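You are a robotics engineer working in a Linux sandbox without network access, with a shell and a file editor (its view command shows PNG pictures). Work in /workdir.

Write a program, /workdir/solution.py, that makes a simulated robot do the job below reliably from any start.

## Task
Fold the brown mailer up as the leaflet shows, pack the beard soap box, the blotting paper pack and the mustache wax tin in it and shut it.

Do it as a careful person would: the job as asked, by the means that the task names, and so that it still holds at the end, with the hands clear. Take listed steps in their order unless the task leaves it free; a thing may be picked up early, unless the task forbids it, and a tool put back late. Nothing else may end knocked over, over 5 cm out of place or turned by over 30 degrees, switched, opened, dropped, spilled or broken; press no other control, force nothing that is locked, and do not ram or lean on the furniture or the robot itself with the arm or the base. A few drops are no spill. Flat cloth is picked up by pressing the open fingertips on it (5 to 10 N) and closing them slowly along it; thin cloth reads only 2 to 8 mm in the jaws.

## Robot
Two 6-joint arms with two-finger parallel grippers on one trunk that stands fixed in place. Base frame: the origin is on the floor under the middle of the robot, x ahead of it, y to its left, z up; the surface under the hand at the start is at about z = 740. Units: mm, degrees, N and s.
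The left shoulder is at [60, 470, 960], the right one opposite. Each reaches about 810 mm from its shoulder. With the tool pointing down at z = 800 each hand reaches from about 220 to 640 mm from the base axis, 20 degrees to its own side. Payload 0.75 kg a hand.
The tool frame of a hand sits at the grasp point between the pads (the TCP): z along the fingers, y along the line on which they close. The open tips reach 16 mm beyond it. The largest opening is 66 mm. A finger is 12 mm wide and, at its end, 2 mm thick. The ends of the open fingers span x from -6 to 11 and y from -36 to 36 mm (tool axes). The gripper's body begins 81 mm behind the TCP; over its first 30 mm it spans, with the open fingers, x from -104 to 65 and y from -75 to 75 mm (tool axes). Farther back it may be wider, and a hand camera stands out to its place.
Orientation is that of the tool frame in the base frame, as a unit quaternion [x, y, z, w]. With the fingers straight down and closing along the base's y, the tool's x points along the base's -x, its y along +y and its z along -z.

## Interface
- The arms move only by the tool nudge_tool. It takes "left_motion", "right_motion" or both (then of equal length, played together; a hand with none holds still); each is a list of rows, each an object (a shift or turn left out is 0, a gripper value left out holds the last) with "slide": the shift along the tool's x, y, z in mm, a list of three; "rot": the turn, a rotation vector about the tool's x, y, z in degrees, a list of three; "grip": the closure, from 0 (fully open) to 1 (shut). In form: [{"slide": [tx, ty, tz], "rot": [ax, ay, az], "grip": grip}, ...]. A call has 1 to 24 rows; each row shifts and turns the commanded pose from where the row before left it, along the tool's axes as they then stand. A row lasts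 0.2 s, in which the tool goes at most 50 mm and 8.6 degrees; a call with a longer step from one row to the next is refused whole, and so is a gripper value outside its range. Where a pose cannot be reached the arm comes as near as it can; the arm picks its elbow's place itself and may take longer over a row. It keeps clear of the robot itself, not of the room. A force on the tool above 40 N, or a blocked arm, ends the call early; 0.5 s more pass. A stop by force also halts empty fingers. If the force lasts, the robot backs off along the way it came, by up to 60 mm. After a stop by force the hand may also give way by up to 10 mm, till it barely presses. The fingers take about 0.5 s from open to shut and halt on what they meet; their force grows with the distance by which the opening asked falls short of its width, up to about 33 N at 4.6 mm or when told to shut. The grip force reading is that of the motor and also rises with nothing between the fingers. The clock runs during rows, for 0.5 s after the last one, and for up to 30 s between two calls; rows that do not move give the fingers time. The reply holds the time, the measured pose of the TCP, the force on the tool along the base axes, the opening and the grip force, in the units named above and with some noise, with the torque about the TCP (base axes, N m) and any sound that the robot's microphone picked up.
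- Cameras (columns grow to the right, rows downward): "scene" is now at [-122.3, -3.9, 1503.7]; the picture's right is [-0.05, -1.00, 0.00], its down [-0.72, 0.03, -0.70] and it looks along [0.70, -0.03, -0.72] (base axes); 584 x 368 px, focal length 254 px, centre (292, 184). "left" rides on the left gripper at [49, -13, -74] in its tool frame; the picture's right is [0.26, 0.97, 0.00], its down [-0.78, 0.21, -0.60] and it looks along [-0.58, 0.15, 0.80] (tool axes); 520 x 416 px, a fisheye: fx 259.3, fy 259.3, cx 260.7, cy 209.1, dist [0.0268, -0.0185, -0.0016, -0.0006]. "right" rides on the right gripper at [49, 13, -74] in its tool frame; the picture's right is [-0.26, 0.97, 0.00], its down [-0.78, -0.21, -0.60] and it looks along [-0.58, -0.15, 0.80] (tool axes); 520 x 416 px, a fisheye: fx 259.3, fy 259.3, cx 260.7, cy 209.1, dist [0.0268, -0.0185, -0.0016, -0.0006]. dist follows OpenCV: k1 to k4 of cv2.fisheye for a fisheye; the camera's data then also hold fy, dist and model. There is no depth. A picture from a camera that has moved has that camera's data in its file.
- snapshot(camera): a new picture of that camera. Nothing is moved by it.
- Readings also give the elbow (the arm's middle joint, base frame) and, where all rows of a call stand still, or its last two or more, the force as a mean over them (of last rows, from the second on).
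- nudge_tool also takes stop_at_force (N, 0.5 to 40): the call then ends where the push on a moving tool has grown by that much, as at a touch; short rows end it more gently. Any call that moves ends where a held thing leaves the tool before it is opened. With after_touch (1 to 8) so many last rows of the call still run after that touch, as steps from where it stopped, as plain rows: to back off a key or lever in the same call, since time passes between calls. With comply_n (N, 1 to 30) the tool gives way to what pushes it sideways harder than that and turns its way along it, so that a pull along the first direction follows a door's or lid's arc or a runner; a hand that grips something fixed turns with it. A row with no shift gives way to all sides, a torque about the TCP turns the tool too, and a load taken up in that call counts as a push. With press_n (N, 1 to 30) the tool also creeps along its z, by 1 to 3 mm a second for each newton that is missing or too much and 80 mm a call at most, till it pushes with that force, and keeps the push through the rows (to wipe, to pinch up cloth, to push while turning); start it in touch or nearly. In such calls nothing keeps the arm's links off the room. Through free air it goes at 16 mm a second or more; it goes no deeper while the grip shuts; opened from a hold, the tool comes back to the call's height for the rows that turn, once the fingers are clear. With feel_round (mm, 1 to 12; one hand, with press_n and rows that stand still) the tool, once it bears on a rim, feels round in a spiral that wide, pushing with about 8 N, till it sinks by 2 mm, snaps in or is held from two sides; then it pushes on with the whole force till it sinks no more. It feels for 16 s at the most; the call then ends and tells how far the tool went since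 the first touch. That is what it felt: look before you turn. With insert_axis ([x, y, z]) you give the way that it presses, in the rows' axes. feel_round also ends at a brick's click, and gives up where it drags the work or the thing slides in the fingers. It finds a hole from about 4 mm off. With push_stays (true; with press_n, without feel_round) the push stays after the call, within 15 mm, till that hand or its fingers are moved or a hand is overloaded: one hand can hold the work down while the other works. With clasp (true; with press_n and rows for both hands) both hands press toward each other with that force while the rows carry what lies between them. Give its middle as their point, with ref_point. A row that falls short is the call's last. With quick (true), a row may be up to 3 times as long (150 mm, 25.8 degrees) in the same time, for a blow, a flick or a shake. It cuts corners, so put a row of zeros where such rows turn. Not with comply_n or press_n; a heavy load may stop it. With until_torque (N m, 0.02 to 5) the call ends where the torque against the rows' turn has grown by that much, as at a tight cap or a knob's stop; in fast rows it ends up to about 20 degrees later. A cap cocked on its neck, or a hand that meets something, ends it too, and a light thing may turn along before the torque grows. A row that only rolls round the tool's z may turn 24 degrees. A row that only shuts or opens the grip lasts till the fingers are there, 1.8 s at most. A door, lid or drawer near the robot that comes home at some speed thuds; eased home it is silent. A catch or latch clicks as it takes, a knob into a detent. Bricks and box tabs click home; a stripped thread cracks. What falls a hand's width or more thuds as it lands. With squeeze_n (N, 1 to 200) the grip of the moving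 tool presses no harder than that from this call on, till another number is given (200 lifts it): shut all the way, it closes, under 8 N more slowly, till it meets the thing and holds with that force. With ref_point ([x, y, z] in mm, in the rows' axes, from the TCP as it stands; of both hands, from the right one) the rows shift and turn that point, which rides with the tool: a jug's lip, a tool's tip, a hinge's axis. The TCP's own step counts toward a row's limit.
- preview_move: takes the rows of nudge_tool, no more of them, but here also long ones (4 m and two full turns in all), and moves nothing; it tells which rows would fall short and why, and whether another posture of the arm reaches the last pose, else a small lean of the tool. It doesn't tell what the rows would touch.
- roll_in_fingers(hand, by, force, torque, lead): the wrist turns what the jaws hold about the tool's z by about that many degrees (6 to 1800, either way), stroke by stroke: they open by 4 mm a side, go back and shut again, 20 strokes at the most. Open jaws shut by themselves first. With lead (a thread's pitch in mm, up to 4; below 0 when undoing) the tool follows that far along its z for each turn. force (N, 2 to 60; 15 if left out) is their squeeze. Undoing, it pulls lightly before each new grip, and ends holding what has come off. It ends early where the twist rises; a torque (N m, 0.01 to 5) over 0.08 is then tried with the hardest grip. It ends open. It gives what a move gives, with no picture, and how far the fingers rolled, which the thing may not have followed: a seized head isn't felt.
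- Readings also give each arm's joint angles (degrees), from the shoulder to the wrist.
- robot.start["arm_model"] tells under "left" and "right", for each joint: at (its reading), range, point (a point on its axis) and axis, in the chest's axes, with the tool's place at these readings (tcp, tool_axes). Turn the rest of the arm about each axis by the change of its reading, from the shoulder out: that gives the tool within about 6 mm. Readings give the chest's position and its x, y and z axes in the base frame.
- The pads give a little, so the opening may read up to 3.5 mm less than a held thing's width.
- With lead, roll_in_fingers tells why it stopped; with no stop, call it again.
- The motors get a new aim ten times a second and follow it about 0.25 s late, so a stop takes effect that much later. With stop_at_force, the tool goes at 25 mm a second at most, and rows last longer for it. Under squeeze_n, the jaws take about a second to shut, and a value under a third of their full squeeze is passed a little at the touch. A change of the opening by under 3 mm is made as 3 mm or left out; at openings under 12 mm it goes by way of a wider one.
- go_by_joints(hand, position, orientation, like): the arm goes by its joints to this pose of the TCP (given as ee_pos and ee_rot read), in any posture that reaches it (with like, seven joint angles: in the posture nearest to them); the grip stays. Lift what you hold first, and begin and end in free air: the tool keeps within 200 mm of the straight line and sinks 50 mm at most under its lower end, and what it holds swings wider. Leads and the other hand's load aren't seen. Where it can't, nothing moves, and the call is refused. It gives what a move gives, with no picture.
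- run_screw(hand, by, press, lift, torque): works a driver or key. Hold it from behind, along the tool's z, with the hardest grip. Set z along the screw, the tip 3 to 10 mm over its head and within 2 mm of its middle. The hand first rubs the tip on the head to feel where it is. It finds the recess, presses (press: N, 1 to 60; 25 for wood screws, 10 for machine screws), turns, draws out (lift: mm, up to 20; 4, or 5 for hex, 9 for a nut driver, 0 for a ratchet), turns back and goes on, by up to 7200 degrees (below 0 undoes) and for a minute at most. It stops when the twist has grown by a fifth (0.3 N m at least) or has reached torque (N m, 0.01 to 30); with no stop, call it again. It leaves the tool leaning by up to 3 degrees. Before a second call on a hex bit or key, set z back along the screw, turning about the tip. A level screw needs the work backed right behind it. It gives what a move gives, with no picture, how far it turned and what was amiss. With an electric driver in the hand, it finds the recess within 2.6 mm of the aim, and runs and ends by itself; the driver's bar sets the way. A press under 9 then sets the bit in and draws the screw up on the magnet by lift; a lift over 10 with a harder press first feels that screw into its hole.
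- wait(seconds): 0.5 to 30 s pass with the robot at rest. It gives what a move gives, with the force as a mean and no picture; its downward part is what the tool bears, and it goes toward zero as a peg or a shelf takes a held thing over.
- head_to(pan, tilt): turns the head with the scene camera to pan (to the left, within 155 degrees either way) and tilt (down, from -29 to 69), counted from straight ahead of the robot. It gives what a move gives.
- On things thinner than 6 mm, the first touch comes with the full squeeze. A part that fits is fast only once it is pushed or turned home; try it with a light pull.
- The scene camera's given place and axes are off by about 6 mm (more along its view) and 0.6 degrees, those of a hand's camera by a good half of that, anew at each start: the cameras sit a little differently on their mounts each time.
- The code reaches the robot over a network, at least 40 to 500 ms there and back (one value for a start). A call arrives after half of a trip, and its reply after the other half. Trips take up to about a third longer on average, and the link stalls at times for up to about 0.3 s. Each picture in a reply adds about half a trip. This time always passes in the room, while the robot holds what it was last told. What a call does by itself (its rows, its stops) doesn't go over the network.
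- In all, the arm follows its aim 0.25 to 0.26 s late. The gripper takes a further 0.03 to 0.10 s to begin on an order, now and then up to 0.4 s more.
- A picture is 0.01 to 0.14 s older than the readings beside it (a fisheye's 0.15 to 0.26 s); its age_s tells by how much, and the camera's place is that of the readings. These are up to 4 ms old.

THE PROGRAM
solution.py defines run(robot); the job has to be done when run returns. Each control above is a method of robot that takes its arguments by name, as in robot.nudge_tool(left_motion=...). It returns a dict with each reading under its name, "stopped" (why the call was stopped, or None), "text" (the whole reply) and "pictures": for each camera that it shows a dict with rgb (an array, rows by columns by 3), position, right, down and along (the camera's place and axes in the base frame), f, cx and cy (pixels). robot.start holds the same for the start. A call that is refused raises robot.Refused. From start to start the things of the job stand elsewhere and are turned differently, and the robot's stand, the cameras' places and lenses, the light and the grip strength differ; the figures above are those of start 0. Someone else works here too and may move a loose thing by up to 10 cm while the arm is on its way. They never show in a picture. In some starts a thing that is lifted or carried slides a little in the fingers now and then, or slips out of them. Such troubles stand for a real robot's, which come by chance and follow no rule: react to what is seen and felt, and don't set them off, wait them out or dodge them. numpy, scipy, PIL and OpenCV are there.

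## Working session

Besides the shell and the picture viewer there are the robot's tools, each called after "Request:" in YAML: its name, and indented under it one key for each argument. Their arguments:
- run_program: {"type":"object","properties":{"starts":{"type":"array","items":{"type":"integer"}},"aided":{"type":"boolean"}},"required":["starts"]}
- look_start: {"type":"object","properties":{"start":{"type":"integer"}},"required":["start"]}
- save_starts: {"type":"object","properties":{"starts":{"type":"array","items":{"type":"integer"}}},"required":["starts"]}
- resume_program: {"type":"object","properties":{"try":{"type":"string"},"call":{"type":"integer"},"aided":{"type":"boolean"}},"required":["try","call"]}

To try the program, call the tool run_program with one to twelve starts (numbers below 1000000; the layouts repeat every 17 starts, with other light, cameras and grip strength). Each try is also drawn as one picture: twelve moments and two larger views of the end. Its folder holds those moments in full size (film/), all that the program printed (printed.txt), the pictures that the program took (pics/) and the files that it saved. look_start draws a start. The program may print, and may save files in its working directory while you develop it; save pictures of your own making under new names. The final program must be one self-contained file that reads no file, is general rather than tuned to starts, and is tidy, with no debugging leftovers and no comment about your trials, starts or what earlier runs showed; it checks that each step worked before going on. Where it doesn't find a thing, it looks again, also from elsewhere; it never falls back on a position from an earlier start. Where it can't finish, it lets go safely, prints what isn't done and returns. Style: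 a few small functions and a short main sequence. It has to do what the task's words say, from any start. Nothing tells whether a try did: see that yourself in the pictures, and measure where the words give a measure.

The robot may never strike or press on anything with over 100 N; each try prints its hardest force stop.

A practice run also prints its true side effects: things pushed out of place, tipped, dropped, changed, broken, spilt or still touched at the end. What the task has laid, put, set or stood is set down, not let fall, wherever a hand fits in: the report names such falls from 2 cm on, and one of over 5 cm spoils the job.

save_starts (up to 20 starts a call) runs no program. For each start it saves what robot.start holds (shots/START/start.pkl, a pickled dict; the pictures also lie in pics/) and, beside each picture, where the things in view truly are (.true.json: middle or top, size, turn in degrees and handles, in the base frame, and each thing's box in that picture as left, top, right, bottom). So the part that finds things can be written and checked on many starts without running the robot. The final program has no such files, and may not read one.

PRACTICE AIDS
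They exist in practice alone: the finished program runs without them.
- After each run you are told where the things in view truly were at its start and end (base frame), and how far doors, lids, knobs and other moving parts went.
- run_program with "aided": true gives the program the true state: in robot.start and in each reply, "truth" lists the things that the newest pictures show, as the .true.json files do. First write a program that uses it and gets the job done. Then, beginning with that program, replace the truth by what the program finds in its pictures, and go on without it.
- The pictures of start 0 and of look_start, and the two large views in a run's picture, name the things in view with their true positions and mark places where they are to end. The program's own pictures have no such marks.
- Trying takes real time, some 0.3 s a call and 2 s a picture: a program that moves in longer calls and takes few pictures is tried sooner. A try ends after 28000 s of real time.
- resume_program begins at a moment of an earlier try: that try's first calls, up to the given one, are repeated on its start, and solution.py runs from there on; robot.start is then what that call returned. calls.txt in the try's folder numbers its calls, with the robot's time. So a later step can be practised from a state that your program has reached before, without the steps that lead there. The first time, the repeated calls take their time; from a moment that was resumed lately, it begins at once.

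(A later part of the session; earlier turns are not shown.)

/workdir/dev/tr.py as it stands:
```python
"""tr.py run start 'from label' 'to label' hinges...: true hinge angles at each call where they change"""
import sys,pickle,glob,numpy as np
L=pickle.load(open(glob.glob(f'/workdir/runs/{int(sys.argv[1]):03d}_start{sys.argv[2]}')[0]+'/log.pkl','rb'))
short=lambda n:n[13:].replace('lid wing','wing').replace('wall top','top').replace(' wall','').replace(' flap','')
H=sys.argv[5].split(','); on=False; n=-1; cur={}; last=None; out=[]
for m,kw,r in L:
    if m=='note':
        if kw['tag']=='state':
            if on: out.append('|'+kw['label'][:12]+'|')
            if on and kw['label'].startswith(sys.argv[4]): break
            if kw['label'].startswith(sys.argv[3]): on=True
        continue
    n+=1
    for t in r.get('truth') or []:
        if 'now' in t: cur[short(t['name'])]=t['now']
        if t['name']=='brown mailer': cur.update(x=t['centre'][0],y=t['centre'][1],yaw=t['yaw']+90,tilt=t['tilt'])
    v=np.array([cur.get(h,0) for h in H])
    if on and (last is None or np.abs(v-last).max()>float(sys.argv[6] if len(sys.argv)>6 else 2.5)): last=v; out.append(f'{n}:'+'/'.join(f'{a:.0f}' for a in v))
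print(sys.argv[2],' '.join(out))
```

Request:
run_program:
  starts: [35,38,39,41,42,43,45,46]
  aided: true

```text
start 35: the program ran to its end; ended at 2012 s after 978 calls; force stops 0; side effects: none; picture: runs/050_start35/film.png
truly, at the start (base frame, mm): brown mailer middle [326.0, 64.0, 741.0], turned -79.0 degrees; beard soap box middle [432.0, 296.0, 750.0], turned -54.0 degrees; brown mailer inside top [330.0, 65.0, 743.0], turned -79.0 degrees; blotting paper pack middle [487.0, 422.0, 749.0], turned -43.0 degrees; mustache wax tin middle [432.0, -266.0, 749.0], turned 56.0 degrees; brown mailer right outer wall middle [349.0, -59.0, 741.0], turned to -0.0 degrees (shut 90.0, open 0.0); brown mailer right wall top middle [356.0, -93.0, 741.0], turned to 0.0 degrees (shut 90.0, open 0.0); brown mailer right back ear middle [433.0, -32.0, 741.0], turned to 0.0 degrees (shut 90.0, open 0.0); brown mailer right inner wall middle [363.0, -126.0, 741.0], turned to 0.0 degrees (shut 90.0, open 0.0); brown mailer right front ear middle [263.0, -65.0, 741.0], turned to -0.0 degrees (shut 90.0, open 0.0); brown mailer back wall middle [412.0, 81.0, 741.0], turned to -0.0 degrees (shut 90.0, open 0.0); brown mailer front wall middle [240.0, 48.0, 741.0], turned to 0.0 degrees (shut 90.0, open 0.0); brown mailer left back ear middle [389.0, 193.0, 741.0], turned to 0.0 degrees (shut 90.0, open 0.0); brown mailer right lid wing middle [517.0, -6.0, 741.0], turned to 0.0 degrees (shut 90.0, open 0.0); brown mailer left inner wall middle [289.0, 255.0, 741.0], turned to 0.0 degrees (shut 90.0, open 0.0); brown mailer left wall top middle [295.0, 221.0, 741.0], turned to 0.0 degrees (shut 90.0, open 0.0)
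truly, at the end (base frame, mm): brown mailer right wall top middle [357.0, -83.0, 804.0], turned to 91.0 degrees (shut 90.0, open 0.0); brown mailer left wall top middle [355.0, 98.0, 805.0], turned to 88.8 degrees (shut 90.0, open 0.0); brown mailer right outer wall middle [357.0, -86.0, 773.0], turned to 89.6 degrees (shut 90.0, open 0.0); brown mailer left outer wall middle [355.0, 101.0, 773.0], turned to 89.6 degrees (shut 90.0, open 0.0); brown mailer right lid wing middle [358.0, -73.0, 779.0], turned to 93.8 degrees (shut 90.0, open 0.0); brown mailer left lid wing middle [356.0, 90.0, 779.0], turned to 89.7 degrees (shut 90.0, open 0.0); brown mailer right inner wall middle [357.0, -79.0, 773.0], turned to 88.3 degrees (shut 90.0, open 0.0); brown mailer left inner wall middle [355.0, 94.0, 774.0], turned to 90.6 degrees (shut 90.0, open 0.0); brown mailer lid middle [357.0, 7.0, 802.0], turned to 91.4 degrees (shut 90.0, open 0.0); brown mailer front wall middle [299.0, 7.0, 773.0], turned to 89.4 degrees (shut 90.0, open 0.0); brown mailer back wall middle [412.0, 8.0, 773.0], turned to 90.9 degrees (shut 90.0, open 0.0)
truly, parts that move: brown mailer right outer wall turns from 90 (shut) to 0 (open) degrees: -0 at the start, -0.1 to 90.4 on the way, 89.6 at the end; brown mailer right wall top turns from 90 (shut) to 0 (open) degrees: 0 at the start, 0 to 99 on the way, 91 at the end; brown mailer right back ear turns from 90 (shut) to 0 (open) degrees: 0 at the start, -68.7 to 157 on the way, 89.5 at the end; brown mailer right inner wall turns from 90 (shut) to 0 (open) degrees: 0 at the start, -0.1 to 110 on the way, 88.3 at the end; brown mailer right front ear turns from 90 (shut) to 0 (open) degrees: -0 at the start, -68.5 to 151 on the way, 89.5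 at the end; brown mailer back wall turns from 90 (shut) to 0 (open) degrees: -0 at the start, -0 to 159.4 on the way, 90.9 at the end; brown mailer front wall turns from 90 (shut) to 0 (open) degrees: 0 at the start, 0 to 158 on the way, 89.4 at the end; brown mailer left back ear turns from 90 (shut) to 0 (open) degrees: 0 at the start, -68.7 to 154.2 on the way, 89.5 at the end

start 38: the program ran to its end; ended at 1036 s after 673 calls; force stops 0; side effects: none; picture: runs/050_start38/film.png
truly, at the start (base frame, mm): brown mailer middle [298.0, 93.0, 741.0], turned -116.0 degrees; beard soap box middle [472.0, 318.0, 750.0], turned 56.0 degrees; brown mailer inside top [301.0, 91.0, 743.0], turned -116.0 degrees; blotting paper pack middle [363.0, 453.0, 749.0], turned 28.0 degrees; mustache wax tin middle [289.0, -332.0, 749.0], turned 94.0 degrees; brown mailer left inner wall middle [384.0, 267.0, 741.0], turned to 0.0 degrees (shut 90.0, open 0.0); brown mailer right outer wall middle [242.0, -19.0, 741.0], turned to -0.0 degrees (shut 90.0, open 0.0); brown mailer right back ear middle [324.0, -49.0, 741.0], turned to 0.0 degrees (shut 90.0, open 0.0); brown mailer right wall top middle [227.0, -50.0, 741.0], turned to 0.0 degrees (shut 90.0, open 0.0); brown mailer left wall top middle [368.0, 236.0, 741.0], turned to 0.0 degrees (shut 90.0, open 0.0); brown mailer back wall middle [377.0, 54.0, 741.0], turned to -0.0 degrees (shut 90.0, open 0.0); brown mailer right inner wall middle [211.0, -81.0, 741.0], turned to 0.0 degrees (shut 90.0, open 0.0); brown mailer right front ear middle [169.0, 28.0, 741.0], turned to -0.0 degrees (shut 90.0, open 0.0); brown mailer left front ear middle [271.0, 234.0, 741.0], turned to -0.0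 degrees (shut 90.0, open 0.0); brown mailer right lid wing middle [408.0, -79.0, 741.0], turned to 0.0 degrees (shut 90.0, open 0.0); brown mailer left outer wall middle [353.0, 205.0, 741.0], turned to -0.0 degrees (shut 90.0, open 0.0)
truly, at the end (base frame, mm): brown mailer middle [367.0, 13.0, 741.0], turned -90.0 degrees; beard soap box middle [479.0, 364.0, 750.0], turned 62.0 degrees; brown mailer inside top [371.0, 13.0, 743.0], turned -90.0 degrees; blotting paper pack middle [363.0, 453.0, 749.0], turned 28.0 degrees; mustache wax tin middle [305.0, -365.0, 749.0], turned 86.0 degrees; brown mailer left lid wing middle [430.0, 119.0, 860.0], turned to 9.1 degrees (shut 90.0, open 0.0); brown mailer right lid wing middle [435.0, -92.0, 859.0], turned to 0.0 degrees (shut 90.0, open 0.0); brown mailer left inner wall middle [367.0, 128.0, 807.0], turned to 72.2 degrees (shut 90.0, open 0.0); brown mailer left wall top middle [367.0, 154.0, 788.0], turned to 33.1 degrees (shut 90.0, open 0.0); brown mailer tuck flap middle [442.0, 14.0, 941.0], turned to -0.6 degrees (shut 90.0, open 0.0); brown mailer left outer wall middle [367.0, 130.0, 763.0], turned to 42.7 degrees (shut 90.0, open 0.0); brown mailer left front ear middle [336.0, 104.0, 772.0], turned to 88.2 degrees (shut 90.0, open 0.0); brown mailer left back ear middle [401.0, 104.0, 774.0], turned to 89.5 degrees (shut 90.0, open 0.0); brown mailer right inner wall middle [368.0, -181.0, 742.0], turned to -0.0 degrees (shut 90.0, open 0.0); brown mailer right front ear middle [296.0, -97.0, 772.0], turned to -36.0 degrees (shut 90.0, open 0.0); brown mailer right wall top middle [368.0, -146.0, 742.0], turned to 0.0 degrees (shut 90.0, open 0.0)
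truly, parts that move: brown mailer left inner wall turns from 90 (shut) to 0 (open) degrees: 0 at the start, -0.1 to 124.1 on the way, 72.2 at the end; brown mailer right outer wall turns from 90 (shut) to 0 (open) degrees: -0 at the start, -0.1 to 2.3 on the way, 0 at the end; brown mailer right back ear turns from 90 (shut) to 0 (open) degrees: 0 at the start, -52.5 to 150.9 on the way, 87.3 at the end; brown mailer right wall top turns from 90 (shut) to 0 (open) degrees: 0 at the start, 0 to 1.2 on the way, 0 at the end; brown mailer left wall top turns from 90 (shut) to 0 (open) degrees: 0 at the start, 0 to 65.9 on the way, 33.1 at the end; brown mailer back wall turns from 90 (shut) to 0 (open) degrees: -0 at the start, -0 to 154.8 on the way, 85.1 at the end; brown mailer right inner wall turns from 90 (shut) to 0 (open) degrees: 0 at the start, -0.1 to 0 on the way, -0 at the end; brown mailer right front ear turns from 90 (shut) to 0 (open) degrees: -0 at the start, -67.2 to 0.1 on the way, -36 at the end

start 39: the program ran to its end; ended at 1315 s after 809 calls; force stops 0; side effects: none; picture: runs/050_start39/film.png
truly, at the start (base frame, mm): brown mailer middle [286.0, -6.0, 741.0], turned -73.0 degrees; beard soap box middle [555.0, 398.0, 750.0], turned 2.0 degrees; brown mailer inside top [290.0, -5.0, 743.0], turned -73.0 degrees; blotting paper pack middle [320.0, 297.0, 749.0], turned 103.0 degrees; mustache wax tin middle [311.0, -330.0, 749.0], turned -166.0 degrees; brown mailer right back ear middle [403.0, -90.0, 741.0], turned to 0.0 degrees (shut 90.0, open 0.0); brown mailer right outer wall middle [323.0, -125.0, 741.0], turned to -0.0 degrees (shut 90.0, open 0.0); brown mailer back wall middle [370.0, 20.0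, 741.0], turned to -0.0 degrees (shut 90.0, open 0.0); brown mailer right wall top middle [333.0, -159.0, 741.0], turned to 0.0 degrees (shut 90.0, open 0.0); brown mailer right inner wall middle [343.0, -192.0, 741.0], turned to 0.0 degrees (shut 90.0, open 0.0); brown mailer right lid wing middle [484.0, -55.0, 741.0], turned to 0.0 degrees (shut 90.0, open 0.0); brown mailer right front ear middle [237.0, -141.0, 741.0], turned to -0.0 degrees (shut 90.0, open 0.0); brown mailer lid middle [453.0, 45.0, 741.0], turned to -0.0 degrees (shut 90.0, open 0.0); brown mailer front wall middle [202.0, -32.0, 741.0], turned to 0.0 degrees (shut 90.0, open 0.0); brown mailer left back ear middle [335.0, 129.0, 741.0], turned to 0.0 degrees (shut 90.0, open 0.0); brown mailer left outer wall middle [250.0, 114.0, 741.0], turned to -0.0 degrees (shut 90.0, open 0.0)
truly, at the end (base frame, mm): brown mailer middle [369.0, 11.0, 741.0], turned -89.0 degrees; beard soap box middle [373.0, 58.0, 753.0], turned -177.0 degrees; brown mailer inside top [373.0, 11.0, 743.0], turned -89.0 degrees; blotting paper pack middle [324.0, 363.0, 749.0], turned 115.0 degrees; mustache wax tin middle [368.0, -131.0, 749.0], turned -90.0 degrees; brown mailer right lid wing middle [427.0, -93.0, 860.0], turned to 0.7 degrees (shut 90.0, open 0.0); brown mailer left lid wing middle [425.0, 117.0, 860.0], turned to -0.9 degrees (shut 90.0, open 0.0); brown mailer right wall top middle [370.0, -79.0, 804.0], turned to 92.4 degrees (shut 90.0, open 0.0); brown mailer left wall top middle [368.0, 102.0, 805.0], turned to 87.6 degrees (shut 90.0, open 0.0); brown mailer tuck flap middle [426.0, 12.0, 942.0], turned to 0.3 degrees (shut 90.0, open 0.0); brown mailer right outer wall middle [370.0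, -82.0, 773.0], turned to 89.6 degrees (shut 90.0, open 0.0); brown mailer left outer wall middle [368.0, 105.0, 773.0], turned to 89.6 degrees (shut 90.0, open 0.0); brown mailer right inner wall middle [370.0, -75.0, 773.0], turned to 87.0 degrees (shut 90.0, open 0.0); brown mailer left inner wall middle [368.0, 98.0, 774.0], turned to 91.7 degrees (shut 90.0, open 0.0); brown mailer lid middle [426.0, 12.0, 859.0], turned to 0.1 degrees (shut 90.0, open 0.0); brown mailer front wall middle [312.0, 11.0, 773.0], turned to 89.7 degrees (shut 90.0, open 0.0)
truly, parts that move: brown mailer right back ear turns from 90 (shut) to 0 (open) degrees: 0 at the start, -66.5 to 152.7 on the way, 89.5 at the end; brown mailer right outer wall turns from 90 (shut) to 0 (open) degrees: -0 at the start, -0.1 to 90.4 on the way, 89.6 at the end; brown mailer back wall turns from 90 (shut) to 0 (open) degrees: -0 at the start, -0 to 158.9 on the way, 89.8 at the end; brown mailer right wall top turns from 90 (shut) to 0 (open) degrees: 0 at the start, 0 to 99 on the way, 92.4 at the end; brown mailer right inner wall turns from 90 (shut) to 0 (open) degrees: 0 at the start, -0.1 to 110.9 on the way, 87 at the end; brown mailer right lid wing turns from 90 (shut) to 0 (open) degrees: 0 at the start, 0 to 4.2 on the way, 0.7 at the end; brown mailer right front ear turns from 90 (shut) to 0 (open) degrees: -0 at the start, -70.2 to 148.7 on the way, 89.5 at the end; brown mailer lid turns from 90 (shut) to 0 (open) degrees: -0 at the start, -12.2 to 13.6 on the way, 0.1 at the end

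start 41: the program ran to its end; ended at 343 s after 264 calls; force stops 0; side effects: none; picture: runs/050_start41/film.png
truly, at the start (base frame, mm): brown mailer middle [288.0, 36.0, 741.0], turned -80.0 degrees; beard soap box middle [249.0, 337.0, 750.0], turned 38.0 degrees; brown mailer inside top [292.0, 37.0, 743.0], turned -80.0 degrees; blotting paper pack middle [454.0, 296.0, 749.0], turned -96.0 degrees; mustache wax tin middle [487.0, -277.0, 749.0], turned 139.0 degrees; brown mailer right outer wall middle [309.0, -87.0, 741.0], turned to -0.0 degrees (shut 90.0, open 0.0); brown mailer right wall top middle [315.0, -122.0, 741.0], turned to 0.0 degrees (shut 90.0, open 0.0); brown mailer right front ear middle [222.0, -92.0, 741.0], turned to -0.0 degrees (shut 90.0, open 0.0); brown mailer right back ear middle [393.0, -63.0, 741.0], turned to 0.0 degrees (shut 90.0, open 0.0); brown mailer right inner wall middle [320.0, -156.0, 741.0], turned to 0.0 degrees (shut 90.0, open 0.0); brown mailer front wall middle [202.0, 21.0, 741.0], turned to 0.0 degrees (shut 90.0, open 0.0); brown mailer left back ear middle [355.0, 164.0, 741.0], turned to 0.0 degrees (shut 90.0, open 0.0); brown mailer back wall middle [375.0, 50.0, 741.0], turned to -0.0 degrees (shut 90.0, open 0.0); brown mailer left wall top middle [262.0, 194.0, 741.0], turned to 0.0 degrees (shut 90.0, open 0.0); brown mailer left inner wall middle [256.0, 227.0, 741.0], turned to 0.0 degrees (shut 90.0, open 0.0); brown mailer left lid wing middle [443.0, 169.0, 741.0], turned to 0.0 degrees (shut 90.0, open 0.0)
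truly, at the end (base frame, mm): brown mailer middle [277.0, 14.0, 741.0], turned -87.0 degrees; beard soap box middle [249.0, 337.0, 750.0], turned 38.0 degrees; brown mailer inside top [281.0, 14.0, 743.0], turned -87.0 degrees; blotting paper pack middle [455.0, 369.0, 749.0], turned -85.0 degrees; mustache wax tin middle [480.0, -364.0, 749.0], turned 129.0 degrees; brown mailer right inner wall middle [288.0, -180.0, 742.0], turned to -0.0 degrees (shut 90.0, open 0.0); brown mailer left inner wall middle [267.0, 207.0, 742.0], turned to -0.0 degrees (shut 90.0, open 0.0); brown mailer right wall top middle [286.0, -146.0, 742.0], turned to 0.0 degrees (shut 90.0, open 0.0); brown mailer left wall top middle [269.0, 173.0, 742.0], turned to 0.1 degrees (shut 90.0, open 0.0); brown mailer left back ear middle [358.0, 133.0, 742.0], turned to 0.1 degrees (shut 90.0, open 0.0); brown mailer right back ear middle [370.0, -96.0, 742.0], turned to 0.0 degrees (shut 90.0, open 0.0); brown mailer right outer wall middle [284.0, -111.0, 742.0], turned to 0.4 degrees (shut 90.0, open 0.0); brown mailer left outer wall middle [271.0, 138.0, 742.0], turned to 0.0 degrees (shut 90.0, open 0.0); brown mailer left lid wing middle [446.0, 128.0, 742.0], turned to -0.2 degrees (shut 90.0, open 0.0); brown mailer right lid wing middle [458.0, -82.0, 742.0], turned to -0.0 degrees (shut 90.0, open 0.0); brown mailer right front ear middle [197.0, -106.0, 742.0], turned to 0.0 degrees (shut 90.0, open 0.0)
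truly, parts that move: brown mailer right outer wall turns from 90 (shut) to 0 (open) degrees: -0 at the start, -0 to 0.8 on the way, 0.4 at the end; brown mailer right wall top turns from 90 (shut) to 0 (open) degrees: 0 at the start, 0 to 0.2 on the way, 0 at the end; brown mailer right front ear turns from 90 (shut) to 0 (open) degrees: -0 at the start, -0 to -0 on the way, 0 at the end; brown mailer right back ear turns from 90 (shut) to 0 (open) degrees: 0 at the start, 0 to 0 on the way, 0 at the end; brown mailer right inner wall turns from 90 (shut) to 0 (open) degrees: 0 at the start, 0 to 0 on the way, -0 at the end; brown mailer front wall turns from 90 (shut) to 0 (open) degrees: 0 at the start, 0 to 0.1 on the way, 0.1 at the end; brown mailer left back ear turns from 90 (shut) to 0 (open) degrees: 0 at the start, 0 to 0.1 on the way, 0.1 at the end; brown mailer back wall turns from 90 (shut) to 0 (open) degrees: -0 at the start, -0 to 0.8 on the way, 0.6 at the end

start 42: the program ran to its end; ended at 1625 s after 945 calls; force stops 0; side effects: none; picture: runs/050_start42/film.png
truly, at the start (base frame, mm): brown mailer middle [354.0, 10.0, 741.0], turned -61.0 degrees; beard soap box middle [413.0, 421.0, 750.0], turned -25.0 degrees; brown mailer inside top [357.0, 12.0, 743.0], turned -61.0 degrees; blotting paper pack middle [633.0, 280.0, 749.0], turned -71.0 degrees; mustache wax tin middle [338.0, -268.0, 749.0], turned -46.0 degrees; brown mailer left back ear middle [374.0, 153.0, 741.0], turned to 0.0 degrees (shut 90.0, open 0.0); brown mailer left inner wall middle [260.0, 180.0, 741.0], turned to 0.0 degrees (shut 90.0, open 0.0); brown mailer left wall top middle [277.0, 150.0, 741.0], turned to 0.0 degrees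 (shut 90.0, open 0.0); brown mailer left lid wing middle [456.0, 187.0, 741.0], turned to 0.0 degrees (shut 90.0, open 0.0); brown mailer left outer wall middle [293.0, 120.0, 741.0], turned to -0.0 degrees (shut 90.0, open 0.0); brown mailer right front ear middle [334.0, -132.0, 741.0], turned to -0.0 degrees (shut 90.0, open 0.0); brown mailer right outer wall middle [415.0, -99.0, 741.0], turned to -0.0 degrees (shut 90.0, open 0.0); brown mailer right wall top middle [431.0, -130.0, 741.0], turned to 0.0 degrees (shut 90.0, open 0.0); brown mailer front wall middle [277.0, -32.0, 741.0], turned to 0.0 degrees (shut 90.0, open 0.0); brown mailer right inner wall middle [448.0, -160.0, 741.0], turned to 0.0 degrees (shut 90.0, open 0.0); brown mailer back wall middle [431.0, 53.0, 741.0], turned to -0.0 degrees (shut 90.0, open 0.0)
truly, at the end (base frame, mm): brown mailer middle [355.0, 12.0, 741.0], turned -88.0 degrees; beard soap box middle [362.0, 63.0, 753.0], turned -176.0 degrees; brown mailer inside top [359.0, 12.0, 743.0], turned -88.0 degrees; blotting paper pack middle [649.0, 349.0, 749.0], turned -72.0 degrees; mustache wax tin middle [361.0, -34.0, 752.0], turned 2.0 degrees; brown mailer right lid wing middle [413.0, -91.0, 860.0], turned to 1.3 degrees (shut 90.0, open 0.0); brown mailer left lid wing middle [404.0, 119.0, 860.0], turned to 5.0 degrees (shut 90.0, open 0.0); brown mailer right wall top middle [358.0, -78.0, 805.0], turned to 88.1 degrees (shut 90.0, open 0.0); brown mailer left wall top middle [352.0, 102.0, 805.0], turned to 87.1 degrees (shut 90.0, open 0.0); brown mailer tuck flap middle [408.0, 14.0, 942.0], turned to -0.4 degrees (shut 90.0, open 0.0); brown mailer right outer wall middle [358.0, -81.0, 773.0], turned to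 89.6 degrees (shut 90.0, open 0.0); brown mailer right inner wall middle [358.0, -74.0, 774.0], turned to 91.2 degrees (shut 90.0, open 0.0); brown mailer left outer wall middle [352.0, 106.0, 773.0], turned to 89.6 degrees (shut 90.0, open 0.0); brown mailer left inner wall middle [352.0, 99.0, 774.0], turned to 92.2 degrees (shut 90.0, open 0.0); brown mailer lid middle [410.0, 14.0, 859.0], turned to 1.0 degrees (shut 90.0, open 0.0); brown mailer front wall middle [299.0, 10.0, 773.0], turned to 90.2 degrees (shut 90.0, open 0.0)
truly, parts that move: brown mailer left back ear turns from 90 (shut) to 0 (open) degrees: 0 at the start, -61.1 to 155.1 on the way, 89.5 at the end; brown mailer left inner wall turns from 90 (shut) to 0 (open) degrees: 0 at the start, -0.1 to 111 on the way, 92.2 at the end; brown mailer left wall top turns from 90 (shut) to 0 (open) degrees: 0 at the start, 0 to 91.5 on the way, 87.1 at the end; brown mailer left lid wing turns from 90 (shut) to 0 (open) degrees: 0 at the start, -1.2 to 13.6 on the way, 5 at the end; brown mailer left outer wall turns from 90 (shut) to 0 (open) degrees: -0 at the start, -0 to 90.4 on the way, 89.6 at the end; brown mailer right front ear turns from 90 (shut) to 0 (open) degrees: -0 at the start, -63.1 to 154.8 on the way, 89.5 at the end; brown mailer right outer wall turns from 90 (shut) to 0 (open) degrees: -0 at the start, -0.1 to 90.4 on the way, 89.6 at the end; brown mailer right wall top turns from 90 (shut) to 0 (open) degrees: 0 at the start, 0 to 99.3 on the way, 88.1 at the end

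start 43: the program ran to its end; ended at 1767 s after 992 calls; force stops 0; side effects: none; picture: runs/050_start43/film.png
truly, at the start (base frame, mm): brown mailer middle [267.0, 46.0, 741.0], turned -89.0 degrees; beard soap box middle [276.0, 392.0, 750.0], turned 68.0 degrees; brown mailer inside top [271.0, 46.0, 743.0], turned -89.0 degrees; blotting paper pack middle [404.0, 303.0, 749.0], turned -137.0 degrees; mustache wax tin middle [432.0, -285.0, 749.0], turned -171.0 degrees; brown mailer right back ear middle [357.0, -67.0, 741.0], turned to 0.0 degrees (shut 90.0, open 0.0); brown mailer right outer wall middle [270.0, -79.0, 741.0], turned to -0.0 degrees (shut 90.0, open 0.0); brown mailer right wall top middle [271.0, -114.0, 741.0], turned to 0.0 degrees (shut 90.0, open 0.0); brown mailer right lid wing middle [444.0, -55.0, 741.0], turned to 0.0 degrees (shut 90.0, open 0.0); brown mailer back wall middle [355.0, 48.0, 741.0], turned to -0.0 degrees (shut 90.0, open 0.0); brown mailer right inner wall middle [272.0, -148.0, 741.0], turned to 0.0 degrees (shut 90.0, open 0.0); brown mailer lid middle [442.0, 50.0, 741.0], turned to -0.0 degrees (shut 90.0, open 0.0); brown mailer right front ear middle [183.0, -71.0, 741.0], turned to -0.0 degrees (shut 90.0, open 0.0); brown mailer front wall middle [179.0, 44.0, 741.0], turned to -0.0 degrees (shut 90.0, open 0.0); brown mailer tuck flap middle [524.0, 52.0, 741.0], turned to -0.0 degrees (shut 90.0, open 0.0); brown mailer left back ear middle [351.0, 163.0, 741.0], turned to 0.0 degrees (shut 90.0, open 0.0)
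truly, at the end (base frame, mm): brown mailer left inner wall middle [362.0, 114.0, 809.0], turned to 70.8 degrees (shut 90.0, open 0.0); brown mailer left wall top middle [364.0, 140.0, 789.0], turned to 32.2 degrees (shut 90.0, open 0.0); brown mailer right wall top middle [353.0, -90.0, 804.0], turned to 94.9 degrees (shut 90.0, open 0.0); brown mailer right outer wall middle [353.0, -93.0, 773.0], turned to 89.6 degrees (shut 90.0, open 0.0); brown mailer right lid wing middle [355.0, -80.0, 779.0], turned to 92.4 degrees (shut 90.0, open 0.0); brown mailer right inner wall middle [353.0, -86.0, 773.0], turned to 85.2 degrees (shut 90.0, open 0.0); brown mailer left outer wall middle [362.0, 116.0, 764.0], turned to 44.4 degrees (shut 90.0, open 0.0); brown mailer left front ear middle [329.0, 92.0, 772.0], turned to 88.9 degrees (shut 90.0, open 0.0); brown mailer lid middle [359.0, 0.0, 802.0], turned to 92.3 degrees (shut 90.0, open 0.0); brown mailer front wall middle [300.0, 3.0, 773.0], turned to 89.2 degrees (shut 90.0, open 0.0); brown mailer back wall middle [414.0, -2.0, 773.0], turned to 89.9 degrees (shut 90.0, open 0.0)
truly, parts that move: brown mailer right back ear turns from 90 (shut) to 0 (open) degrees: 0 at the start, -66.4 to 156.5 on the way, 89.5 at the end; brown mailer right outer wall turns from 90 (shut) to 0 (open) degrees: -0 at the start, -0.1 to 90.5 on the way, 89.6 at the end; brown mailer right wall top turns from 90 (shut) to 0 (open) degrees: 0 at the start, 0 to 98.6 on the way, 94.9 at the end; brown mailer right lid wing turns from 90 (shut) to 0 (open) degrees: 0 at the start, -1.2 to 158.3 on the way, 92.4 at the end; brown mailer back wall turns from 90 (shut) to 0 (open) degrees: -0 at the start, -0 to 158.8 on the way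, 89.9 at the end; brown mailer right inner wall turns from 90 (shut) to 0 (open) degrees: 0 at the start, -0.1 to 99.9 on the way, 85.2 at the end; brown mailer lid turns from 90 (shut) to 0 (open) degrees: -0 at the start, -11.7 to 92.5 on the way, 92.3 at the end; brown mailer right front ear turns from 90 (shut) to 0 (open) degrees: -0 at the start, -65.5 to 160.9 on the way, 89.5 at the end

start 45: the program ran to its end; ended at 1932 s after 1043 calls; force stops 0; side effects: none; picture: runs/050_start45/film.png
truly, at the start (base frame, mm): brown mailer middle [357.0, 73.0, 741.0], turned -57.0 degrees; beard soap box middle [381.0, 342.0, 750.0], turned -110.0 degrees; brown mailer inside top [360.0, 75.0, 743.0], turned -57.0 degrees; blotting paper pack middle [634.0, 308.0, 749.0], turned 26.0 degrees; mustache wax tin middle [282.0, -375.0, 749.0], turned -97.0 degrees; brown mailer right front ear middle [348.0, -71.0, 741.0], turned to -0.0 degrees (shut 90.0, open 0.0); brown mailer right outer wall middle [425.0, -31.0, 741.0], turned to -0.0 degrees (shut 90.0, open 0.0); brown mailer right wall top middle [445.0, -61.0, 741.0], turned to 0.0 degrees (shut 90.0, open 0.0); brown mailer front wall middle [283.0, 25.0, 741.0], turned to 0.0 degrees (shut 90.0, open 0.0); brown mailer left lid wing middle [445.0, 257.0, 741.0], turned to 0.0 degrees (shut 90.0, open 0.0); brown mailer right inner wall middle [464.0, -89.0, 741.0], turned to 0.0 degrees (shut 90.0, open 0.0); brown mailer right back ear middle [492.0, 25.0, 741.0], turned to 0.0 degrees (shut 90.0, open 0.0); brown mailer left back ear middle [366.0, 217.0, 741.0], turned to 0.0 degrees (shut 90.0, open 0.0); brown mailer back wall middle [430.0, 121.0, 741.0], turned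 to -0.0 degrees (shut 90.0, open 0.0); brown mailer tuck flap middle [571.0, 214.0, 741.0], turned to -0.0 degrees (shut 90.0, open 0.0); brown mailer lid middle [502.0, 169.0, 741.0], turned to -0.0 degrees (shut 90.0, open 0.0)
truly, at the end (base frame, mm): brown mailer left wall top middle [359.0, 107.0, 805.0], turned to 87.8 degrees (shut 90.0, open 0.0); brown mailer right wall top middle [365.0, -73.0, 804.0], turned to 94.9 degrees (shut 90.0, open 0.0); brown mailer left outer wall middle [359.0, 110.0, 773.0], turned to 89.6 degrees (shut 90.0, open 0.0); brown mailer left lid wing middle [361.0, 98.0, 779.0], turned to 92.0 degrees (shut 90.0, open 0.0); brown mailer right outer wall middle [365.0, -77.0, 773.0], turned to 89.6 degrees (shut 90.0, open 0.0); brown mailer left inner wall middle [359.0, 103.0, 774.0], turned to 91.6 degrees (shut 90.0, open 0.0); brown mailer right lid wing middle [365.0, -63.0, 779.0], turned to 95.2 degrees (shut 90.0, open 0.0); brown mailer right inner wall middle [365.0, -70.0, 773.0], turned to 85.2 degrees (shut 90.0, open 0.0); brown mailer lid middle [362.0, 17.0, 802.0], turned to 91.3 degrees (shut 90.0, open 0.0); brown mailer front wall middle [305.0, 15.0, 773.0], turned to 89.3 degrees (shut 90.0, open 0.0); brown mailer back wall middle [418.0, 19.0, 773.0], turned to 91.0 degrees (shut 90.0, open 0.0)
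truly, parts that move: brown mailer right front ear turns from 90 (shut) to 0 (open) degrees: -0 at the start, -69.5 to 155.2 on the way, 89.5 at the end; brown mailer right outer wall turns from 90 (shut) to 0 (open) degrees: -0 at the start, -0.1 to 90.4 on the way, 89.6 at the end; brown mailer right wall top turns from 90 (shut) to 0 (open) degrees: 0 at the start, 0 to 99.3 on the way, 94.9 at the end; brown mailer front wall turns from 90 (shut) to 0 (open) degrees: 0 at the start, 0 to 158.3 on the way, 89.3 at the end; brown mailer left lid wing turns from 90 (shut) to 0 (open) degrees: 0 at the start, -0.5 to 157.4 on the way, 92 at the end; brown mailer right inner wall turns from 90 (shut) to 0 (open) degrees: 0 at the start, -0.1 to 102.4 on the way, 85.2 at the end; brown mailer right back ear turns from 90 (shut) to 0 (open) degrees: 0 at the start, -68.6 to 157.6 on the way, 89.5 at the end; brown mailer left back ear turns from 90 (shut) to 0 (open) degrees: 0 at the start, -68.6 to 155.6 on the way, 89.5 at the end

start 46: the program ran to its end; ended at 727 s after 490 calls; force stops 1, the hardest at 40 N; side effects: none; picture: runs/050_start46/film.png
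truly, at the start (base frame, mm): brown mailer middle [374.0, -102.0, 741.0], turned -126.0 degrees; beard soap box middle [598.0, 322.0, 750.0], turned 32.0 degrees; brown mailer inside top [377.0, -104.0, 743.0], turned -126.0 degrees; blotting paper pack middle [647.0, 126.0, 749.0], turned -45.0 degrees; mustache wax tin middle [433.0, -463.0, 749.0], turned -66.0 degrees; brown mailer right back ear middle [376.0, -246.0, 741.0], turned to 0.0 degrees (shut 90.0, open 0.0); brown mailer right outer wall middle [300.0, -203.0, 741.0], turned to -0.0 degrees (shut 90.0, open 0.0); brown mailer back wall middle [445.0, -154.0, 741.0], turned to -0.0 degrees (shut 90.0, open 0.0); brown mailer right wall top middle [280.0, -231.0, 741.0], turned to 0.0 degrees (shut 90.0, open 0.0); brown mailer right lid wing middle [453.0, -290.0, 741.0], turned to 0.0 degrees (shut 90.0, open 0.0); brown mailer right inner wall middle [259.0, -259.0, 741.0], turned to 0.0 degrees (shut 90.0, open 0.0); brown mailer right front ear middle [236.0, -144.0, 741.0], turned to -0.0 degrees (shut 90.0, open 0.0); brown mailer lid middle [515.0, -205.0, 741.0], turned to -0.0 degrees (shut 90.0, open 0.0); brown mailer front wall middle [303.0, -50.0, 741.0], turned to 0.0 degrees (shut 90.0, open 0.0); brown mailer left back ear middle [511.0, -60.0, 741.0], turned to 0.0 degrees (shut 90.0, open 0.0); brown mailer left front ear middle [371.0, 42.0, 741.0], turned to -0.0 degrees (shut 90.0, open 0.0)
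truly, at the end (base frame, mm): brown mailer middle [355.0, 13.0, 741.0], turned -90.0 degrees; beard soap box middle [531.0, 367.0, 750.0], turned 38.0 degrees; brown mailer inside top [359.0, 13.0, 743.0], turned -90.0 degrees; blotting paper pack middle [429.0, 368.0, 749.0], turned -64.0 degrees; mustache wax tin middle [433.0, -463.0, 749.0], turned -66.0 degrees; brown mailer left inner wall middle [357.0, 207.0, 742.0], turned to -0.1 degrees (shut 90.0, open 0.0); brown mailer right inner wall middle [354.0, -181.0, 742.0], turned to -0.1 degrees (shut 90.0, open 0.0); brown mailer left wall top middle [356.0, 173.0, 742.0], turned to 0.1 degrees (shut 90.0, open 0.0); brown mailer left front ear middle [276.0, 129.0, 760.0], turned to 0.0 degrees (shut 90.0, open 0.0); brown mailer right wall top middle [354.0, -147.0, 742.0], turned to 0.1 degrees (shut 90.0, open 0.0); brown mailer right front ear middle [274.0, -101.0, 760.0], turned to 0.0 degrees (shut 90.0, open 0.0); brown mailer left outer wall middle [356.0, 138.0, 742.0], turned to 0.1 degrees (shut 90.0, open 0.0); brown mailer right outer wall middle [354.0, -112.0, 742.0], turned to 0.1 degrees (shut 90.0, open 0.0); brown mailer left back ear middle [438.0, 127.0, 757.0], turned to 0.0 degrees (shut 90.0, open 0.0); brown mailer right back ear middle [436.0, -103.0, 757.0], turned to -0.0 degrees (shut 90.0, open 0.0); brown mailer right lid wing middle [512.0, -93.0, 803.0], turned to -0.0 degrees (shut 90.0, open 0.0)
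truly, parts that move: brown mailer right back ear turns from 90 (shut) to 0 (open) degrees: 0 at the start, 0 to 0 on the way, -0 at the end; brown mailer right outer wall turns from 90 (shut) to 0 (open) degrees: -0 at the start, -0 to 0.5 on the way, 0.1 at the end; brown mailer back wall turns from 90 (shut) to 0 (open) degrees: -0 at the start, -0 to 73.7 on the way, 31.6 at the end; brown mailer right wall top turns from 90 (shut) to 0 (open) degrees: 0 at the start, 0 to 0.3 on the way, 0.1 at the end; brown mailer right lid wing turns from 90 (shut) to 0 (open) degrees: 0 at the start, 0 to 0 on the way, -0 at the end; brown mailer right inner wall turns from 90 (shut) to 0 (open) degrees: 0 at the start, -0.1 to 0 on the way, -0.1 at the end; brown mailer right front ear turns from 90 (shut) to 0 (open) degrees: -0 at the start, -0 to -0 on the way, 0 at the end; brown mailer lid turns from 90 (shut) to 0 (open) degrees: -0 at the start, -0.6 to 13.3 on the way, -0.4 at the end
```

```bash
cd /workdir; python3 dev/sum.py 50
```

```text
35 (L1): cal | clear | bring:  (282,10,2) | lift | bring:  (361,8,2) | raise: B32 Lfe-38 Rfe-38 | raise: F94 Lbe-37 Rbe-37 | fold: F89 B95 Rfe89 Rbe92 | fold: B82 Lfe91 Lbe90 | raised: Lt11 Li6 | rolled: Lo89 Lt85 Li71 Lw6 | roll: Lt81 Li99 c2 | seat: Lt90 Li89 | raised: B89 Rt8 Ri10 | rolled: Ro90 Rt99 Ri50 | roll: Rt82 Ri98 c2 | seat: Rt91 Ri89 | pack:  (-2,48,12) | pack:  (6,-49,11) | **PRINT pack the mustache wax tin: no hand gets at the mustache wax tin** | pack:  (6,-49,11) | pack:  (4,-2,11) | fold: tuck64 | fold: Lw90 | fold: Rw94 | shut: lid91 tuck88
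38 (L4): cal | clear | bring:  (289,13,-4) | **PRINT lift the lid: the edge slipped off the finger** | lift | lift | bring:  (362,8,-1) | raise: B32 Lfe-36 Rfe-36 | raise: F93 Lbe-25 Rbe-25 | **PRINT fold in the right ears: a move was stopped: out of reach** | fold: F89 B90 Rbe88 | fold: B81 Lfe90 Lbe90 | raised: Lo49 Lt8 Li10 | rolled: B76 Lo89 Lt44 Li105 | roll: Lo51 Lt33 Li72 Lw9 | seat | **PRINT roll the right wall: the edge slipped off the finger** | roll: B85 Lo43 | **ERR ['main:1766', 'job:1642', 'fold_up:1620', 'achieve:1594'] Unfinished('could not roll the right wall')**
39 (L5): cal | clear | bring:  (287,9,2) | lift | bring:  (369,8,1) | raise: B32 Lfe-38 Rfe-38 | raise: F94 Lbe-33 Rbe-33 | fold: F90 B93 Rfe87 Rbe89 | fold: B82 Lfe93 Lbe89 | raised: Lo42 Lt24 Li4 | rolled: B91 Lo88 Lt81 Li74 Lfe89 | roll: Lt75 Li104 | seat: Lt88 Li91 c2 | raised: Rt12 Ri12 | rolled: Ro90 Rt99 Ri50 Rfe90 | roll: Rt80 Ri99 c2 | seat: Rt92 Ri87 | pack:  (5,47,12) | **PRINT pack the mustache wax tin: a move was stopped: stopped in row 13 (right hand): the held thing left the tool; the commanded pose is now the measu** | pack:  (-3,-142,8) | **PRINT pack the mustache wax tin: no hand gets at the mustache wax tin** | pack:  (-3,-142,8) | **PRINT pack the mustache wax tin: no hand gets at the mustache wax tin** | pack:  (-3,-142,8) | **PRINT pack the mustache wax tin: no hand gets at the mustache wax tin** | pack:  (-3,-142,8) | **ERR ['main:1766', 'job:1644', 'achieve:1594'] Unfinished('could not pack the mustache wax tin')**
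41 (L7): cal | clear | bring:  (281,12,1) | **PRINT lift the lid: the edge slipped off the finger** | lift | **PRINT lift the lid: the edge slipped off the finger** | lift | **PRINT lift the lid: the edge slipped off the finger** | lift | **ERR ['main:1766', 'job:1642', 'fold_up:1608', 'achieve:1594'] Unfinished('could not lift the lid')**
42 (L8): cal | **PRINT clear the bench: the blotting paper pack is not where it was** | clear | clear | bring:  (288,11,8) | bring:  (282,10,2) | **PRINT lift the lid: the edge slipped off the finger** | lift | **PRINT lift the lid: the edge slipped off the finger** | lift | lift | bring:  (359,11,1) | raise: B33 Lfe-34 Rfe-34 | raise: F93 Lbe-30 Rbe-30 | fold: F90 B92 Rfe91 Rbe91 | fold: B81 Lfe86 Lbe91 | raised: Lt10 Li5 | rolled: B84 Lo89 Lt92 Li65 Lfe89 Lw6 | roll: Lt80 Li100 c2 | seat: Lt87 Li92 | raised: B88 Rt12 Ri7 | rolled: Ro90 Rt99 Ri50 | roll: Rt80 Ri99 c2 | seat: Rt88 Ri91 | pack:  (9,51,12) | pack:  (4,-46,11) | **PRINT pack the blotting paper pack: no hand gets at the blotting paper pack** | pack:  (306,327,8) | **PRINT pack the blotting paper pack: no hand gets at the blotting paper pack** | pack:  (306,327,8) | **PRINT pack the blotting paper pack: no hand gets at the blotting paper pack** | pack:  (306,327,8) | **PRINT pack the blotting paper pack: no hand gets at the blotting paper pack** | pack:  (306,327,8) | **ERR ['main:1766', 'job:1644', 'achieve:1594'] Unfinished('could not pack the blotting paper pack')**
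43 (L9): cal | clear | bring:  (280,10,0) | lift | bring:  (360,7,0) | raise: B32 Lfe-35 Rfe-35 | raise: F93 Rbe-34 | fold: B94 Lbe-34 Rfe94 Rbe91 | fold: B83 Lfe96 | raised: F90 Lt10 Li10 Lbe91 | rolled: B77 Lo89 Lt49 Li105 | roll: Lo51 Lt33 Li72 Lfe90 Lw8 | seat | raised: B85 Lo44 Rt5 Ri13 | rolled: B90 Ro90 Rt98 Ri52 | roll: Rt81 Ri98 c2 | seat: Rt94 Ri85 | pack:  (-2,50,12) | pack:  (6,-46,11) | pack: Lo47 (1,0,11) | fold: tuck67 | fold: Lw91 Rt91 Ri88 | fold: Lw88 Rw92 | shut: lid92 Rt95 Ri85
45 (L11): cal | clear | clear | bring:  (291,16,6) | bring:  (283,10,0) | lift | bring:  (365,11,1) | raise: B32 Lfe-38 Rfe-38 | raise: F94 Lbe-36 Rbe-36 | fold: F90 B95 Rfe91 Rbe92 | fold: B81 Lfe89 Lbe91 | raised: Lo49 Lt8 Li9 | rolled: B84 Lo89 Lt91 Li64 Lw5 | roll: Lt78 Li101 | seat: Lt89 Li90 c2 | raised: B88 Rt9 Ri8 | rolled: Ro90 Rt99 Ri51 | roll: Rt80 Ri99 c2 | seat: Rt91 Ri89 | pack: Rbe90 (6,47,12) | pack:  (4,-46,11) | pack:  (3,-1,11) | fold: tuck67 Rt93 Ri86 | fold: Lw92 | fold: Rw95 | shut: lid91 tuck88
46 (L12): cal | clear | bring:  (278,10,-3) | lift | bring:  (355,13,0) | raise: B32 | **PRINT raise the front wall: the edge slipped off the finger** | raise: F38 | **PRINT raise the front wall: a move was stopped: stopped in row 10 (right hand): the force on the tool passed its limit at 40 N (the readings are from ** | raise | **PRINT raise the front wall: the edge slipped off the finger** | raise | **ERR ['main:1766', 'job:1642', 'fold_up:1610', 'achieve:1594'] Unfinished('could not raise the front wall')**
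```

```bash
cd /workdir; for s in 38 43 45; do dev/seg 50 $s 'raised left' 'rolled left' | head -11 | cut -c6-; python3 dev/tr.py 50 $s 'raised left' 'rolled left' 'back,lid,left wing,left outer,left top,left inner' 3; done
```

```text
T raised left
49 8 10 90 90 90 92 | want [ 55 122 126] off [2.2 0.6 1.2] gap 0 F [ 4 -1 -1] [ 0  1 16]
48 8 10 90 90 91 92 | want [ 55 122 126] off [-0.1 -0.2 -0.8] gap 0 F [-2  1  0] [ 1  1 17]
53 11 13 90 - 90 92 | want [ -8 188  95] off [-0.  -1.9  0.4] gap 66 F [0 2 2] [-1 -3 16]
58 10 13 90 90 91 92 | want [ -8 149 110] off [13.2 20.7 -4.6] gap 64 F [-1 12 -1] [-1 -6 22]
86 12 14 90 89 90 74 | want [ -8 108 111] off [-2.9 -2.8  0.3] gap 66 F [-2  2 -1] [ 1 -5 20]
89 11 13 90 89 90 74 | want [ -8 120  80] off [-4.3 -5.6  0.9] gap 66 F [0 0 2] [-1 -5 17]
90 20 19 90 91 90 74 | want [ -8 114  77] off [-4.9 -6.2 -1.2] gap 66 F [-2  5  2] [-3 -8 16]
90 30 23 90 92 90 74 | want [ -8 109  74] off [-5.  -5.3 -0.8] gap 66 F [-2  3  7] [-1 -5 16]
89 60 23 90 94 90 74 | want [ -8 105  67] off [-5.3 -4.5 -2.5] gap 66 F [-3  2  6] [-1 -6 17]
90 66 30 90 100 90 75 | want [ -8 102  59] off [-5.2 -5.   1.6] gap 66 F [-4  5 12] [ 2 -3 14]
38 505:80/1/0/49/8/10 508:92/1/4/49/8/10 517:92/1/1/53/11/13 518:92/1/1/58/10/13 519:74/1/9/86/12/14 521:74/1/9/90/20/19 522:74/1/9/90/30/23 523:74/1/9/89/60/23 524:75/1/9/90/66/30 525:75/1/9/91/56/62 526:75/1/9/90/50/84 527:75/1/9/88/48/94 528:75/1/9/89/45/101 529:76/1/9/89/44/105 |rolled left|
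T raised left
49 10 10 96 91 90 92 | want [ 58 122 126] off [ 1.8  0.4 -2.4] gap 0 F [ 3 -1 -2] [ 1  2 22]
49 10 10 96 91 91 92 | want [ 58 122 126] off [-0.5  0.5 -1.1] gap 0 F [ 4 -1 -2] [ 1  2 23]
51 13 13 96 - 90 92 | want [ -8 188  95] off [ 0.7 -3.2  0.4] gap 66 F [-3  2  2] [ 0  1 22]
57 12 12 96 91 92 92 | want [ -8 149 110] off [11.2 17.5 -4.2] gap 64 F [ 0 11 -3] [-1 -3 28]
86 14 14 96 91 92 76 | want [ -8 108 111] off [-5.9 -5.3 -1.1] gap 66 F [-3  2  1] [-1 -6 27]
88 13 12 96 91 91 76 | want [ -8 120  80] off [-4.  -7.6 -1.4] gap 66 F [1 0 2] [ 0 -4 24]
91 24 18 97 92 91 76 | want [ -8 114  77] off [-4.1 -8.1 -3.5] gap 65 F [-4  6  3] [ 0 -7 25]
91 36 21 98 93 91 76 | want [ -8 109  74] off [-4.7 -6.9 -3.1] gap 66 F [-3  4  6] [ 0 -4 25]
91 57 21 98 96 91 76 | want [ -8 105  67] off [-4.7 -6.  -1.9] gap 66 F [-3  1  6] [ 1 -5 27]
91 66 32 98 98 91 76 | want [ -8 102  59] off [-4.6 -5.6  1.1] gap 66 F [-4  4 11] [-1 -5 27]
43 483:84/1/0/49/10/10 486:92/1/0/49/10/10 495:92/1/1/57/12/12 496:76/1/8/86/14/14 498:76/1/8/91/24/18 499:76/1/8/91/36/21 500:76/1/8/91/57/21 501:76/1/8/91/66/32 502:77/1/8/91/62/52 503:77/1/8/90/55/79 504:77/1/8/88/53/92 505:77/1/8/89/51/99 506:77/1/8/89/49/105 |rolled left|
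T raised left
49 8 9 89 91 90 91 | want [ 58 122 126] off [ 2.8  1.4 -1.1] gap 0 F [ 3 -1 -1] [ 1  3 21]
49 8 9 - 91 90 92 | want [ 58 122 126] off [0.7 0.5 0.2] gap 0 F [ 3 -1 -2] [ 0  2 20]
52 11 12 89 - 90 92 | want [ -8 188  95] off [-0.6 -1.9  1.2] gap 66 F [-2  2  2] [-1  1 20]
58 11 12 89 91 92 91 | want [ -8 149 110] off [10.2 17.4 -4.8] gap 64 F [-2 12 -2] [ 0 -3 26]
87 12 12 89 91 91 81 | want [ -8 108 111] off [-0.6 -2.6  0.1] gap 66 F [-1  2 -1] [ 0 -1 22]
90 11 11 90 91 90 81 | want [ -8 120  80] off [-5.9 -6.   1.9] gap 66 F [0 1 2] [ 0 -2 24]
90 22 18 90 91 90 81 | want [ -8 114  77] off [-6.4 -5.8 -0.3] gap 66 F [-4  5  4] [ 0 -3 22]
90 34 20 90 91 90 81 | want [ -8 109  74] off [-6.3 -5.6 -0.2] gap 66 F [-4  4  5] [ 0  0 23]
90 56 20 90 90 90 81 | want [ -8 105  67] off [-6.6 -5.  -0. ] gap 66 F [-3  0  5] [ 0  0 19]
90 74 25 90 91 90 81 | want [ -8 102  59] off [-6.6 -4.4  0.1] gap 66 F [-4  4  7] [ 0  1 19]
45 523:84/1/-0/49/8/9 526:91/1/0/49/8/9 534:92/1/0/52/11/12 535:91/1/2/58/11/12 536:81/1/5/87/12/12 538:81/1/5/90/22/18 539:81/1/5/90/34/20 540:81/1/5/90/56/20 541:81/1/5/90/74/25 542:82/1/5/90/79/36 543:83/1/5/90/84/48 544:84/1/5/89/88/53 545:84/1/5/88/90/57 546:84/1/5/89/91/64 |rolled left|
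```

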